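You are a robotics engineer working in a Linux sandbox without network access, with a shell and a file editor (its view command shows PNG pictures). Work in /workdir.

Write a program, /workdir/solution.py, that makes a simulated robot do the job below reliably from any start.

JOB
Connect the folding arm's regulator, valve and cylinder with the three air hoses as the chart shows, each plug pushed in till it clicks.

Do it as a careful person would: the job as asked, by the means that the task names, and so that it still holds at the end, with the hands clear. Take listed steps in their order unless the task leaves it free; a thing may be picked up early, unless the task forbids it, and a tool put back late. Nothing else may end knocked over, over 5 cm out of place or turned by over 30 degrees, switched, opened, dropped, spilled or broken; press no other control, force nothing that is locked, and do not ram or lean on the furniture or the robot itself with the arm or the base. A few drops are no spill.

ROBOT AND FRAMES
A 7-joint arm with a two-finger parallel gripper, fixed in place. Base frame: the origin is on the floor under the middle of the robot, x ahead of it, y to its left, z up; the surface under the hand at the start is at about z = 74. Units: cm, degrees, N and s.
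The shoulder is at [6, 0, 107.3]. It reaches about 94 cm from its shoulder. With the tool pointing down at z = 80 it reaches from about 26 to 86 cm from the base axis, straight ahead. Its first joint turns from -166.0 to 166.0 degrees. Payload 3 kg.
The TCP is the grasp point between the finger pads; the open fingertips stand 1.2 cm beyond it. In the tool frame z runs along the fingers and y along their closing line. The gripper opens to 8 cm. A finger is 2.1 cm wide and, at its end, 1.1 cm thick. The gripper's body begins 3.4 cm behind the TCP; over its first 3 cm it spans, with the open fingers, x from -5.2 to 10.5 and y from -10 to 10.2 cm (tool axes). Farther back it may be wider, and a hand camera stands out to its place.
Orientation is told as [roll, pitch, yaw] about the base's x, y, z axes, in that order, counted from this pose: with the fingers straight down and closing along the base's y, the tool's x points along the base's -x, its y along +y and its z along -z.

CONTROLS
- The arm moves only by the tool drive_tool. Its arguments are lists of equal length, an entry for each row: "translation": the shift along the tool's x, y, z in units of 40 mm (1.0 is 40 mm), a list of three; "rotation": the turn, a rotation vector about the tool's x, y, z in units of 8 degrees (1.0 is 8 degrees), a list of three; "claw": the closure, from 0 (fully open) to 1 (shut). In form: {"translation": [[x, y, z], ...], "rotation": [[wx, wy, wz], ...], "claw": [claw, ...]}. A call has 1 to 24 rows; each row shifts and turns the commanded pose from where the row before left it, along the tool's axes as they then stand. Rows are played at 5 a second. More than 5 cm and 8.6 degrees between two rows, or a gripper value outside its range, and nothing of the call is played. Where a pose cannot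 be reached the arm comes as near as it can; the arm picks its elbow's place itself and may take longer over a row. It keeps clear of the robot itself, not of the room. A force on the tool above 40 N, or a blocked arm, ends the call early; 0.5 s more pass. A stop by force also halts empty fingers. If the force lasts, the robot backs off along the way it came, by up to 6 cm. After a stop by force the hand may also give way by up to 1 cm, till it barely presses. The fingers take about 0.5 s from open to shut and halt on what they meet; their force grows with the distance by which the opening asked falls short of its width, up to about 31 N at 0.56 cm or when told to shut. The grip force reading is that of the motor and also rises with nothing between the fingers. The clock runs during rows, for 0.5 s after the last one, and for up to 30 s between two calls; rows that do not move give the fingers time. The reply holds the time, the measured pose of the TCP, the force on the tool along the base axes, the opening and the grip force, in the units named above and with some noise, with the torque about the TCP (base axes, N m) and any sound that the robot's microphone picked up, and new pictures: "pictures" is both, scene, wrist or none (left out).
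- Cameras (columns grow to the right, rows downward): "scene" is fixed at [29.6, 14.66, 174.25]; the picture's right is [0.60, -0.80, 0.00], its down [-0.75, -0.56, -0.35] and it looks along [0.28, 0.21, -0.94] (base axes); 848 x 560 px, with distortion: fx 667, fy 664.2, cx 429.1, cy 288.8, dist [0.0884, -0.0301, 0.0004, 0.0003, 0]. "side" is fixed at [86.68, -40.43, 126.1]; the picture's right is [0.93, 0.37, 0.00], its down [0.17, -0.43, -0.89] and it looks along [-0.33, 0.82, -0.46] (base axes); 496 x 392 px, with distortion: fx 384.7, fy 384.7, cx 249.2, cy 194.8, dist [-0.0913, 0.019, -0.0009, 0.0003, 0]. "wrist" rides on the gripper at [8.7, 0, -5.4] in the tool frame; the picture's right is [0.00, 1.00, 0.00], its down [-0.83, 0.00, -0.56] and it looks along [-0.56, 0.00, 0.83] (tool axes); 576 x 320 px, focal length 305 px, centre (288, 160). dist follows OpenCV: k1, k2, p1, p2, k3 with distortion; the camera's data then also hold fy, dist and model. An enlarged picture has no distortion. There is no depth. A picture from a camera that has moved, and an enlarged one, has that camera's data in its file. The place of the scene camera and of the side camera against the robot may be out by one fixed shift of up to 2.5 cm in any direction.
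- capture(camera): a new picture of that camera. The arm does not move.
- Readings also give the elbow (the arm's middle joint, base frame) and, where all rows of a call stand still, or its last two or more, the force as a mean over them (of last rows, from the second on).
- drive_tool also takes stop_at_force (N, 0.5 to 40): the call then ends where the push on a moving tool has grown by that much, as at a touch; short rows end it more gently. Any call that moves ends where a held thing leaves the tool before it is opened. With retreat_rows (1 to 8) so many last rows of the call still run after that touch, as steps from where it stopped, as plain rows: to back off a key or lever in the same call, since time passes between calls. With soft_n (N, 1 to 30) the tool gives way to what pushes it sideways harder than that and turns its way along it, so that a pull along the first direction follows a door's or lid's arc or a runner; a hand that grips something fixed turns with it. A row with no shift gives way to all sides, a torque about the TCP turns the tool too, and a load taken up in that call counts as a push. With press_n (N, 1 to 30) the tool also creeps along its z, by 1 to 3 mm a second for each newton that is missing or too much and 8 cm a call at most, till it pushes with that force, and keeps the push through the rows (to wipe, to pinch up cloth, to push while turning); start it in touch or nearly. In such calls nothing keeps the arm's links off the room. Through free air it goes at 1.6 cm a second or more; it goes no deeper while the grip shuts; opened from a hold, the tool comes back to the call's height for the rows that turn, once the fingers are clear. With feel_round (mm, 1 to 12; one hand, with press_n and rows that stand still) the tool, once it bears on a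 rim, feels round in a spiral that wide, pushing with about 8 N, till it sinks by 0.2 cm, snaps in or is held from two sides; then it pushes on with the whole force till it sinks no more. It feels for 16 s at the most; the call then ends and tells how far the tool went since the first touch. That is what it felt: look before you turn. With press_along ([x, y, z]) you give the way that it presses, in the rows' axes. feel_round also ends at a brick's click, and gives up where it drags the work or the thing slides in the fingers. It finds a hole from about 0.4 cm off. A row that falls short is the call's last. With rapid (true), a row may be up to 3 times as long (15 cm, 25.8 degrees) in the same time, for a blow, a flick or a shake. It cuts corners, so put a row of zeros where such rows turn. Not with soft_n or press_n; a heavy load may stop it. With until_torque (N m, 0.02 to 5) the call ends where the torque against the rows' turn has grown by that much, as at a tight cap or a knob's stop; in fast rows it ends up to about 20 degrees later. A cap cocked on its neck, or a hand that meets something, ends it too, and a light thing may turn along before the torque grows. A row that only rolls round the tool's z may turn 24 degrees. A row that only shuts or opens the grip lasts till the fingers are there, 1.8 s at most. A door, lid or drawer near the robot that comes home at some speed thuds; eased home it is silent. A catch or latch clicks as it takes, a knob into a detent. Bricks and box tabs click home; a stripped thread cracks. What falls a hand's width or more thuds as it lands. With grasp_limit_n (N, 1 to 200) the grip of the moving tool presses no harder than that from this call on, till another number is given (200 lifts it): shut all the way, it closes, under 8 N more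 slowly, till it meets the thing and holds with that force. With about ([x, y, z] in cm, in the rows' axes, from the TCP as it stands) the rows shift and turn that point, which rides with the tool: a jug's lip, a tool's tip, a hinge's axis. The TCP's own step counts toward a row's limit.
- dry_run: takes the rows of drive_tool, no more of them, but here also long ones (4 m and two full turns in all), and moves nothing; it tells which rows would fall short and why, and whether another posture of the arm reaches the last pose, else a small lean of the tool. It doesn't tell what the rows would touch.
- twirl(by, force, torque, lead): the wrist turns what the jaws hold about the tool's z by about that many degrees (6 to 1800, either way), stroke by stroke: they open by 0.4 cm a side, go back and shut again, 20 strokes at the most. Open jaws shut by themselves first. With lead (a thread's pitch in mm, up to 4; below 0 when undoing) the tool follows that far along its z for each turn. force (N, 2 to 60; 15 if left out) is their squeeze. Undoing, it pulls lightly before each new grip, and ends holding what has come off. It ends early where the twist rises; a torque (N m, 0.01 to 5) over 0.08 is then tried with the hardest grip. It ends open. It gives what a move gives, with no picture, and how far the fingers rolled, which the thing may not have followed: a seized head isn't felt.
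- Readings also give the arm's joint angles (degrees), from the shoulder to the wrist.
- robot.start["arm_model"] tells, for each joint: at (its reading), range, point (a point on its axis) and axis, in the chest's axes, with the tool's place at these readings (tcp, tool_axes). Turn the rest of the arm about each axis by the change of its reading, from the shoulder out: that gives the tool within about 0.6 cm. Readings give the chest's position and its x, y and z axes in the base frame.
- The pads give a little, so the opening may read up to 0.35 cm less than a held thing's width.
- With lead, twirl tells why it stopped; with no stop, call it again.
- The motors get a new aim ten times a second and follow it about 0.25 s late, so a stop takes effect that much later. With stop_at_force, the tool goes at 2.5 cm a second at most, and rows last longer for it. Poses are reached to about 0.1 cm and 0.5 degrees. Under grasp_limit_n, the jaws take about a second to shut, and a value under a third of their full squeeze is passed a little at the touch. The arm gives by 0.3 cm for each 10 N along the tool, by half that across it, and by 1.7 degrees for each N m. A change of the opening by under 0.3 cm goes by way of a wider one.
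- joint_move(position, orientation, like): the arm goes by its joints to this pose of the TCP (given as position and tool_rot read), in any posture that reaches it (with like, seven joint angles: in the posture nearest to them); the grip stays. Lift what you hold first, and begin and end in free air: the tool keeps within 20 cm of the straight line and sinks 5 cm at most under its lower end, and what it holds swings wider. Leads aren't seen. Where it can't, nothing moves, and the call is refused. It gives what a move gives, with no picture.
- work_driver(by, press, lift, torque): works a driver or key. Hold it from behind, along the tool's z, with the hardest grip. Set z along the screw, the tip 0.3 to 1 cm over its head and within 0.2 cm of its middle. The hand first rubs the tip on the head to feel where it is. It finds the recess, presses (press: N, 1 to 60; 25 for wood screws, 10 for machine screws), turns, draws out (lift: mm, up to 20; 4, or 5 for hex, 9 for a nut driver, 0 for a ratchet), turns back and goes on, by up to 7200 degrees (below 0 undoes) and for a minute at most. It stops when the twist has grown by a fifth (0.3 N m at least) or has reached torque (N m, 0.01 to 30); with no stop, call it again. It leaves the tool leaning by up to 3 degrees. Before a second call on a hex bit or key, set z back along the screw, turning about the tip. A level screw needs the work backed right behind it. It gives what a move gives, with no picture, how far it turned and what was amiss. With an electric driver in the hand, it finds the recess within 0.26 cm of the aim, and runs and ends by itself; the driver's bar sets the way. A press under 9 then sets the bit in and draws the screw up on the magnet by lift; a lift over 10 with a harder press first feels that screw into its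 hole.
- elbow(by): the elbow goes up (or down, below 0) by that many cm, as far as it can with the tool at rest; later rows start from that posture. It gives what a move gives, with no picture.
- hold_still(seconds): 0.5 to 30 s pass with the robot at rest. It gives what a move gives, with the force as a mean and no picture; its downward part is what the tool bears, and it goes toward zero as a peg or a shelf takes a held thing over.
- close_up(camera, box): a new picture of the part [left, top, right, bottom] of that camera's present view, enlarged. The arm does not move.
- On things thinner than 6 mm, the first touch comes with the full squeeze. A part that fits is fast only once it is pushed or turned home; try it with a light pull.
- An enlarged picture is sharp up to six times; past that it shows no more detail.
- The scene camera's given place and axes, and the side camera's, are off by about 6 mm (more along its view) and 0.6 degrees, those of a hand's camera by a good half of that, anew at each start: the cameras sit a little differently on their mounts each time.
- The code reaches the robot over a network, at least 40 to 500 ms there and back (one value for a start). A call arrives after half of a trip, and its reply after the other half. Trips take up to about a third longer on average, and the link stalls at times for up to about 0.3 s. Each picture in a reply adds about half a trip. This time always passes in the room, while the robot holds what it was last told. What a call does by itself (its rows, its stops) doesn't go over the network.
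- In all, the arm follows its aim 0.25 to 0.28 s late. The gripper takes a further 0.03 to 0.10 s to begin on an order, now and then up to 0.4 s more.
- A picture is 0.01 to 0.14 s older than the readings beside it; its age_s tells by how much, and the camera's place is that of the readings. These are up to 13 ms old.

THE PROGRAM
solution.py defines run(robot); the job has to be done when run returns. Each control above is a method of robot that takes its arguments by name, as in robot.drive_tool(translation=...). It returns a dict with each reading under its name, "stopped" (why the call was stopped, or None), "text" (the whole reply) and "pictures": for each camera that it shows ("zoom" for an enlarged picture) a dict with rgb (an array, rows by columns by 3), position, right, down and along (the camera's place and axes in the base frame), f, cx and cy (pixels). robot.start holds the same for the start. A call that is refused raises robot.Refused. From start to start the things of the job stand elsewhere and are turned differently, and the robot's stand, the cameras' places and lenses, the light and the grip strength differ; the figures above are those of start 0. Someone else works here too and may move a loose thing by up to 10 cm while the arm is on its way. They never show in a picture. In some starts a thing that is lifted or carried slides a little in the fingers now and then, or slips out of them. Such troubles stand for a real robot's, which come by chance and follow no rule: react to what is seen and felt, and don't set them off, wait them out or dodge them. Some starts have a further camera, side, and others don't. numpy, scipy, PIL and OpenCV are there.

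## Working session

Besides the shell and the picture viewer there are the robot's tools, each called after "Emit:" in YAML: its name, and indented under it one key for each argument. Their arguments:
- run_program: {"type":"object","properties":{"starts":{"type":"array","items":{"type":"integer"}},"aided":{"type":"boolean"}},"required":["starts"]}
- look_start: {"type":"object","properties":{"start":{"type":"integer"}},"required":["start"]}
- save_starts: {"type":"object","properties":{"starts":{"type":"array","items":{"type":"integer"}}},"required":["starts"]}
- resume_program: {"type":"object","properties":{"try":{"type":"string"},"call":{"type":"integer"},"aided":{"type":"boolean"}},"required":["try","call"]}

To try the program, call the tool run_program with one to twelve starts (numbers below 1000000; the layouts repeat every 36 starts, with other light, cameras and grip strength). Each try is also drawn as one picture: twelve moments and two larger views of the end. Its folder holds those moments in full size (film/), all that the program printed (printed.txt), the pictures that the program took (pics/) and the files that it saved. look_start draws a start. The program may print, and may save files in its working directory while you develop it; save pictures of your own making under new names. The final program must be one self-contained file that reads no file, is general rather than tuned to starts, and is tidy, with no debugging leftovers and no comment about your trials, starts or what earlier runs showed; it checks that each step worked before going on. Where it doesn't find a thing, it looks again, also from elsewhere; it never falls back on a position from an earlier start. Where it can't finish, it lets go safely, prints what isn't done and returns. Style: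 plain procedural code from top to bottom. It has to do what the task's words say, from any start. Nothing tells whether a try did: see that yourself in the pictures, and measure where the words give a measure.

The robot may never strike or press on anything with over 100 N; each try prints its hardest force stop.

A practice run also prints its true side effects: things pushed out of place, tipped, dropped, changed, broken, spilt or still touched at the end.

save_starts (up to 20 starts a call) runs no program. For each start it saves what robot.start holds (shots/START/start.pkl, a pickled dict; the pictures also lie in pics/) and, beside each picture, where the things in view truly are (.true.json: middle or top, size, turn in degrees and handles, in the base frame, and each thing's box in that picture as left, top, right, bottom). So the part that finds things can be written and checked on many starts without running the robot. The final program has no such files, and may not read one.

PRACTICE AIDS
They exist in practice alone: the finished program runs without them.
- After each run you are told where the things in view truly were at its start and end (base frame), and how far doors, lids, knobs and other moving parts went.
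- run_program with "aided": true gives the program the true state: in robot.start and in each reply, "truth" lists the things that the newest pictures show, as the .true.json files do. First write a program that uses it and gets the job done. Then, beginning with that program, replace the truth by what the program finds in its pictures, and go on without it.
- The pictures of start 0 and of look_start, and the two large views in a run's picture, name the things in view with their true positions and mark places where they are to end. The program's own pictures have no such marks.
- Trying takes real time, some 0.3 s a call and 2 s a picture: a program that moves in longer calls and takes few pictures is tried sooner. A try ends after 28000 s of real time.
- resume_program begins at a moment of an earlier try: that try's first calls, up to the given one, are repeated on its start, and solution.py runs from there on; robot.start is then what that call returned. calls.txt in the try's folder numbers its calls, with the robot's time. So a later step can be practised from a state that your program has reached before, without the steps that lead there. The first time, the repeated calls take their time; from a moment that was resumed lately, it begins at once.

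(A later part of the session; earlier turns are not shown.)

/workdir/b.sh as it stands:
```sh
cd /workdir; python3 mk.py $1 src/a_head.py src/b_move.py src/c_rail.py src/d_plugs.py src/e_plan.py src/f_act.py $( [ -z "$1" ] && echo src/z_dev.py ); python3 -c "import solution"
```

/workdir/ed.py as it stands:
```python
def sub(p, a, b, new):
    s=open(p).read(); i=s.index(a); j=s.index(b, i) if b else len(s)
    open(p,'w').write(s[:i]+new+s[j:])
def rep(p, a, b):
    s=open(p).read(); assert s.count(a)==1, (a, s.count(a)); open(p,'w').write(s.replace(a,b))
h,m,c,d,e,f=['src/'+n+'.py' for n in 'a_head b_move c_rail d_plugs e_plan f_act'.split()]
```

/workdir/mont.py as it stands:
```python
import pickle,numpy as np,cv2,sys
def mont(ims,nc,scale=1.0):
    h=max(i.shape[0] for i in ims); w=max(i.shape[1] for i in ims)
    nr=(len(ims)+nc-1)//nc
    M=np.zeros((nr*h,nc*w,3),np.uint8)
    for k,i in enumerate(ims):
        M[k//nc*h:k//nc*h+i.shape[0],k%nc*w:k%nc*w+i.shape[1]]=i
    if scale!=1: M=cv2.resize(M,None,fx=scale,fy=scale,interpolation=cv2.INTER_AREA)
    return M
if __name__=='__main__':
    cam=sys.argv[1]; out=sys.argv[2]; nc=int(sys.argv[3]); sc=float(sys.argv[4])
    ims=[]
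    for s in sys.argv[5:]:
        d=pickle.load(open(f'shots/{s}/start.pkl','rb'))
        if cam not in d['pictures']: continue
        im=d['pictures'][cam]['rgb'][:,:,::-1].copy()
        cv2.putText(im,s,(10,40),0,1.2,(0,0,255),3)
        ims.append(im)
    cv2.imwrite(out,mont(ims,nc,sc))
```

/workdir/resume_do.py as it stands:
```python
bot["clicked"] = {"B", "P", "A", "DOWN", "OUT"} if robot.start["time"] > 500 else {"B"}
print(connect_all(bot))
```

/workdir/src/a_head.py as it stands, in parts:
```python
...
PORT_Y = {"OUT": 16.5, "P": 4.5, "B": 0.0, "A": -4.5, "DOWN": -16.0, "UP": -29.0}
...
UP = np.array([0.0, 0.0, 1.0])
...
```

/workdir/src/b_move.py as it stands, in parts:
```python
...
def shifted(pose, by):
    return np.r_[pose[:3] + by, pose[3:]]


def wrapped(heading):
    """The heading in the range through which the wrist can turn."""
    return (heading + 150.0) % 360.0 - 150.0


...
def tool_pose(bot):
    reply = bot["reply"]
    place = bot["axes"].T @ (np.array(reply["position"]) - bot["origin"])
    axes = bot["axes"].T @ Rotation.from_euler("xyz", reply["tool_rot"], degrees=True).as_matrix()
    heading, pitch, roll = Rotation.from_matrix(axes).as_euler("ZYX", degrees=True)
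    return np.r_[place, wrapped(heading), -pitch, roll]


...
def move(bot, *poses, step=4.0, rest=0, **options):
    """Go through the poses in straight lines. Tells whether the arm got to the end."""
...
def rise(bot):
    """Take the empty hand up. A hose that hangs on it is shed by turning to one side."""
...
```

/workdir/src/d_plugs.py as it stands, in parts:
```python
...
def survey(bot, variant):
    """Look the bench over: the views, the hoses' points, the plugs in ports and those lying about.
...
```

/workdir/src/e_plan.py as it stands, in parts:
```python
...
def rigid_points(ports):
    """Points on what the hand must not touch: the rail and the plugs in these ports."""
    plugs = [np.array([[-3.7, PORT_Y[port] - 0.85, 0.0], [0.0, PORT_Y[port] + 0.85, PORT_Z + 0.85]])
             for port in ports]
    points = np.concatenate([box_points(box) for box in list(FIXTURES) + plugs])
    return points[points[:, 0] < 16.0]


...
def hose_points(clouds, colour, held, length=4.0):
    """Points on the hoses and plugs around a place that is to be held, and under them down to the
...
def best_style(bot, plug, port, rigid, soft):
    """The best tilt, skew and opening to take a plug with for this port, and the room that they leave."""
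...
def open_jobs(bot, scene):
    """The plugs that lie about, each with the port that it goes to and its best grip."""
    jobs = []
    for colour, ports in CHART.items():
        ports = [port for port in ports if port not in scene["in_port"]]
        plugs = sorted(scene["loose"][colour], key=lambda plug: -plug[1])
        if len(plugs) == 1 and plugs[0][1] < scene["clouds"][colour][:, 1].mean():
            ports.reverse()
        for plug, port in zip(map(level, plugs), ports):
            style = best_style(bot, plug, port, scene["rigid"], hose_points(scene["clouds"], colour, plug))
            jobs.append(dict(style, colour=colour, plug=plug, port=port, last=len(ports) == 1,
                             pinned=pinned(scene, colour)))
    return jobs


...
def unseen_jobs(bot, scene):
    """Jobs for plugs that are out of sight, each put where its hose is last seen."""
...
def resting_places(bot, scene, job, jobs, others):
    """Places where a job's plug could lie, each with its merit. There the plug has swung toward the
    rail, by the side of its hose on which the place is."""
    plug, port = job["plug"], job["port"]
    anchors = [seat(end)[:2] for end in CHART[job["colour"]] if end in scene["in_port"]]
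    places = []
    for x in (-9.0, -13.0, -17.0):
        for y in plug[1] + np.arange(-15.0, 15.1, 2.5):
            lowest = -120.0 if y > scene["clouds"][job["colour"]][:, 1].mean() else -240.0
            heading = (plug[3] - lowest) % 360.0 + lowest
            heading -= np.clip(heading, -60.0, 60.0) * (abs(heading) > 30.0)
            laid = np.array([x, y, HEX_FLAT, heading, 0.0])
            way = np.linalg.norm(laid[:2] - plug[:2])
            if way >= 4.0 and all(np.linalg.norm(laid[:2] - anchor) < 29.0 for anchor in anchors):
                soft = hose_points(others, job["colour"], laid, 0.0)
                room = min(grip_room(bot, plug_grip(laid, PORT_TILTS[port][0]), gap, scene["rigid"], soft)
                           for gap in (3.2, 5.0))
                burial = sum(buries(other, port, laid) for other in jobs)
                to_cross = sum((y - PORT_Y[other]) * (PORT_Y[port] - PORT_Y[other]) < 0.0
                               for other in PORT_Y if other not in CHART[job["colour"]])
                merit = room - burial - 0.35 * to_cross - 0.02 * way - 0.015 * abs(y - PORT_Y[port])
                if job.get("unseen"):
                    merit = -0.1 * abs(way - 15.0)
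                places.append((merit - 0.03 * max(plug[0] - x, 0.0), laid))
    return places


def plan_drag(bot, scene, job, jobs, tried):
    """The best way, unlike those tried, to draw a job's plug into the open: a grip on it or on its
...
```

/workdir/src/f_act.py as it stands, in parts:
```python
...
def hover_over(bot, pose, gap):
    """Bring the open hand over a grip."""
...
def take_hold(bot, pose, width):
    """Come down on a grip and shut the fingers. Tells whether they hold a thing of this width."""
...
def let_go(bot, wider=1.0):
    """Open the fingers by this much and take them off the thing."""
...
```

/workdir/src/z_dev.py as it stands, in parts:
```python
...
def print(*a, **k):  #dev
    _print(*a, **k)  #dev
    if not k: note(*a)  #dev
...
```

Emit:
resume_program:
  try: "031_start33"
  call: 236
  aided: true

```text
start 33: the program ran to its end; ended at 1663 s after 431 calls; force stops 0; side effects: none; picture: runs/033_start33/film.png
truly, at the start (base frame, cm): blue air hose middle [29.2, 43.1, 74.5]; blue hose plug middle [22.6, 56.7, 74.7], turned -15.0 degrees; blue hose plug middle [41.1, 53.1, 74.8], turned -11.0 degrees; red air hose middle [58.7, 6.9, 74.4]; red hose plug middle [58.8, 22.5, 74.7], turned -40.0 degrees; red hose plug middle [74.1, 9.6, 74.7], turned -40.0 degrees; yellow air hose middle [37.8, 36.8, 74.6]; yellow hose plug middle [47.9, 47.4, 74.7], turned -89.0 degrees; yellow hose plug middle [51.5, 27.7, 74.7], turned -88.0 degrees
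truly, at the end (base frame, cm): blue air hose middle [40.2, 44.7, 76.8]; blue hose plug middle [40.9, 59.3, 79.2], turned -45.0 degrees; blue hose plug middle [49.5, 50.8, 79.2], turned -44.0 degrees; red air hose middle [50.5, 36.5, 76.9]; red hose plug middle [63.9, 36.4, 79.2], turned -46.0 degrees; red hose plug middle [55.8, 44.5, 79.2], turned -45.0 degrees; yellow air hose middle [54.5, 31.5, 78.2]; yellow hose plug middle [52.5, 47.6, 79.2], turned -45.0 degrees; yellow hose plug middle [73.1, 27.2, 79.2], turned -46.0 degrees; hose chart middle [82.5, 59.7, 87.3], turned -45.0 degrees
P: its plug is pushed home
No plug to work on is in sight; looking from elsewhere.
No plug to work on is in sight; looking from elsewhere.
   drag [-25.7   3.    2.8   3.6 -15.    0. ] [-15.3  -1.3   2.8  63.6 -15.    0. ] 1.6 0.37
UP: its plug is drawn into the open
No plug to work on is in sight; looking from elsewhere.
No plug to work on is in sight; looking from elsewhere.
   drag [-28.4  -3.4   2.2  26.6 -15.    0. ] [-16.8  -8.9   2.2  86.6 -15.    0. ] 1.6 0.02
UP: its plug is drawn into the open
No plug to work on is in sight; looking from elsewhere.
No plug to work on is in sight; looking from elsewhere.
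   drag [-27.3  -2.    3.   26.8 -15.    0. ] [-16.7   3.3   3.   86.8 -15.    0. ] 1.6 -0.18
UP: its plug is drawn into the open
No plug to work on is in sight; looking from elsewhere.
No plug to work on is in sight; looking from elsewhere.
   drag [-25.5   0.2   3.2  19.  -15.    0. ] [-14.2  11.5   3.2 -41.  -15.    0. ] 1.6 -0.43
UP: its plug is drawn into the open
No plug to work on is in sight; looking from elsewhere.
No plug to work on is in sight; looking from elsewhere.
   drag [-28.8   6.8   2.    2.7 -15.    0. ] [-15.3   7.5   2.   62.7 -15.    0. ] 1.6 -0.39
UP: its plug is drawn into the open
No plug to work on is in sight; looking from elsewhere.
No plug to work on is in sight; looking from elsewhere.
   drag [-8.3  0.5  4.9 -5.6 25.   0. ] [-11.1   1.6   4.9 -65.6  25.    0. ] 1.6 -0.84
UP: its hose did not come all the way
No plug to work on is in sight; looking from elsewhere.
No plug to work on is in sight; looking from elsewhere.
   drag [-28.6   3.1   2.   24.7 -15.    0. ] [-16.6  -9.7   2.   84.7 -15.    0. ] 1.6 -1.07
UP: its plug is drawn into the open
UP: its plug is pushed home
OUT 0.02 P 0.01 B 0.03 A 0.0 DOWN 0.0 UP 0.0
[]
```

Emit:
resume_program:
  try: "031_start33"
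  call: 126
  aided: true

```text
start 33: the program ran to its end; ended at 1037 s after 297 calls; force stops 0; side effects: none; picture: runs/034_start33/film.png
truly, at the start (base frame, cm): blue air hose middle [29.2, 43.1, 74.5]; blue hose plug middle [22.6, 56.7, 74.7], turned -15.0 degrees; blue hose plug middle [41.1, 53.1, 74.8], turned -11.0 degrees; red air hose middle [58.7, 6.9, 74.4]; red hose plug middle [58.8, 22.5, 74.7], turned -40.0 degrees; red hose plug middle [74.1, 9.6, 74.7], turned -40.0 degrees; yellow air hose middle [37.8, 36.8, 74.6]; yellow hose plug middle [47.9, 47.4, 74.7], turned -89.0 degrees; yellow hose plug middle [51.5, 27.7, 74.7], turned -88.0 degrees
truly, at the end (base frame, cm): blue air hose middle [42.1, 44.9, 77.9]; blue hose plug middle [41.0, 59.3, 79.2], turned -44.0 degrees; blue hose plug middle [49.4, 50.8, 79.2], turned -43.0 degrees; red air hose middle [51.3, 31.9, 76.6]; red hose plug middle [55.8, 44.5, 79.2], turned -45.0 degrees; red hose plug middle [63.9, 36.3, 79.2], turned -45.0 degrees; yellow air hose middle [59.7, 31.3, 82.5]; yellow hose plug middle [52.6, 47.7, 79.2], turned -45.0 degrees; yellow hose plug middle [73.0, 27.1, 79.2], turned 134.0 degrees; hose chart middle [82.5, 59.7, 87.3], turned -45.0 degrees
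P: its plug is pushed home
A: its plug is pushed home
OUT: its plug is pushed home
DOWN: its plug is pushed home
No plug to work on is in sight; looking from elsewhere.
No plug to work on is in sight; looking from elsewhere.
   drag [-25.8   3.3   3.2   2.9 -15.    0. ] [-15.2  -1.    3.2  62.9 -15.    0. ] 1.6 0.37
UP: its plug is drawn into the open
No plug to work on is in sight; looking from elsewhere.
No plug to work on is in sight; looking from elsewhere.
   drag [-28.5  -2.6   2.2  25.4 -15.    0. ] [-16.7  -5.5   2.2  85.4 -15.    0. ] 1.6 -0.01
UP: its plug is drawn into the open
UP: its plug is pushed home
   stop: 10: the force on the tool changed b [ -5.2 -27.6  11.  -46.7  19.6   0.8] goal [  -8.   -28.    11.  -140.4   19.4    1.1]
OUT 0.02 P 0.01 B 0.08 A 0.0 DOWN 0.0 UP 0.04
B: its plug is pushed home
OUT 0.02 P 0.01 B 0.0 A 0.0 DOWN 0.0 UP 0.04
[]
```

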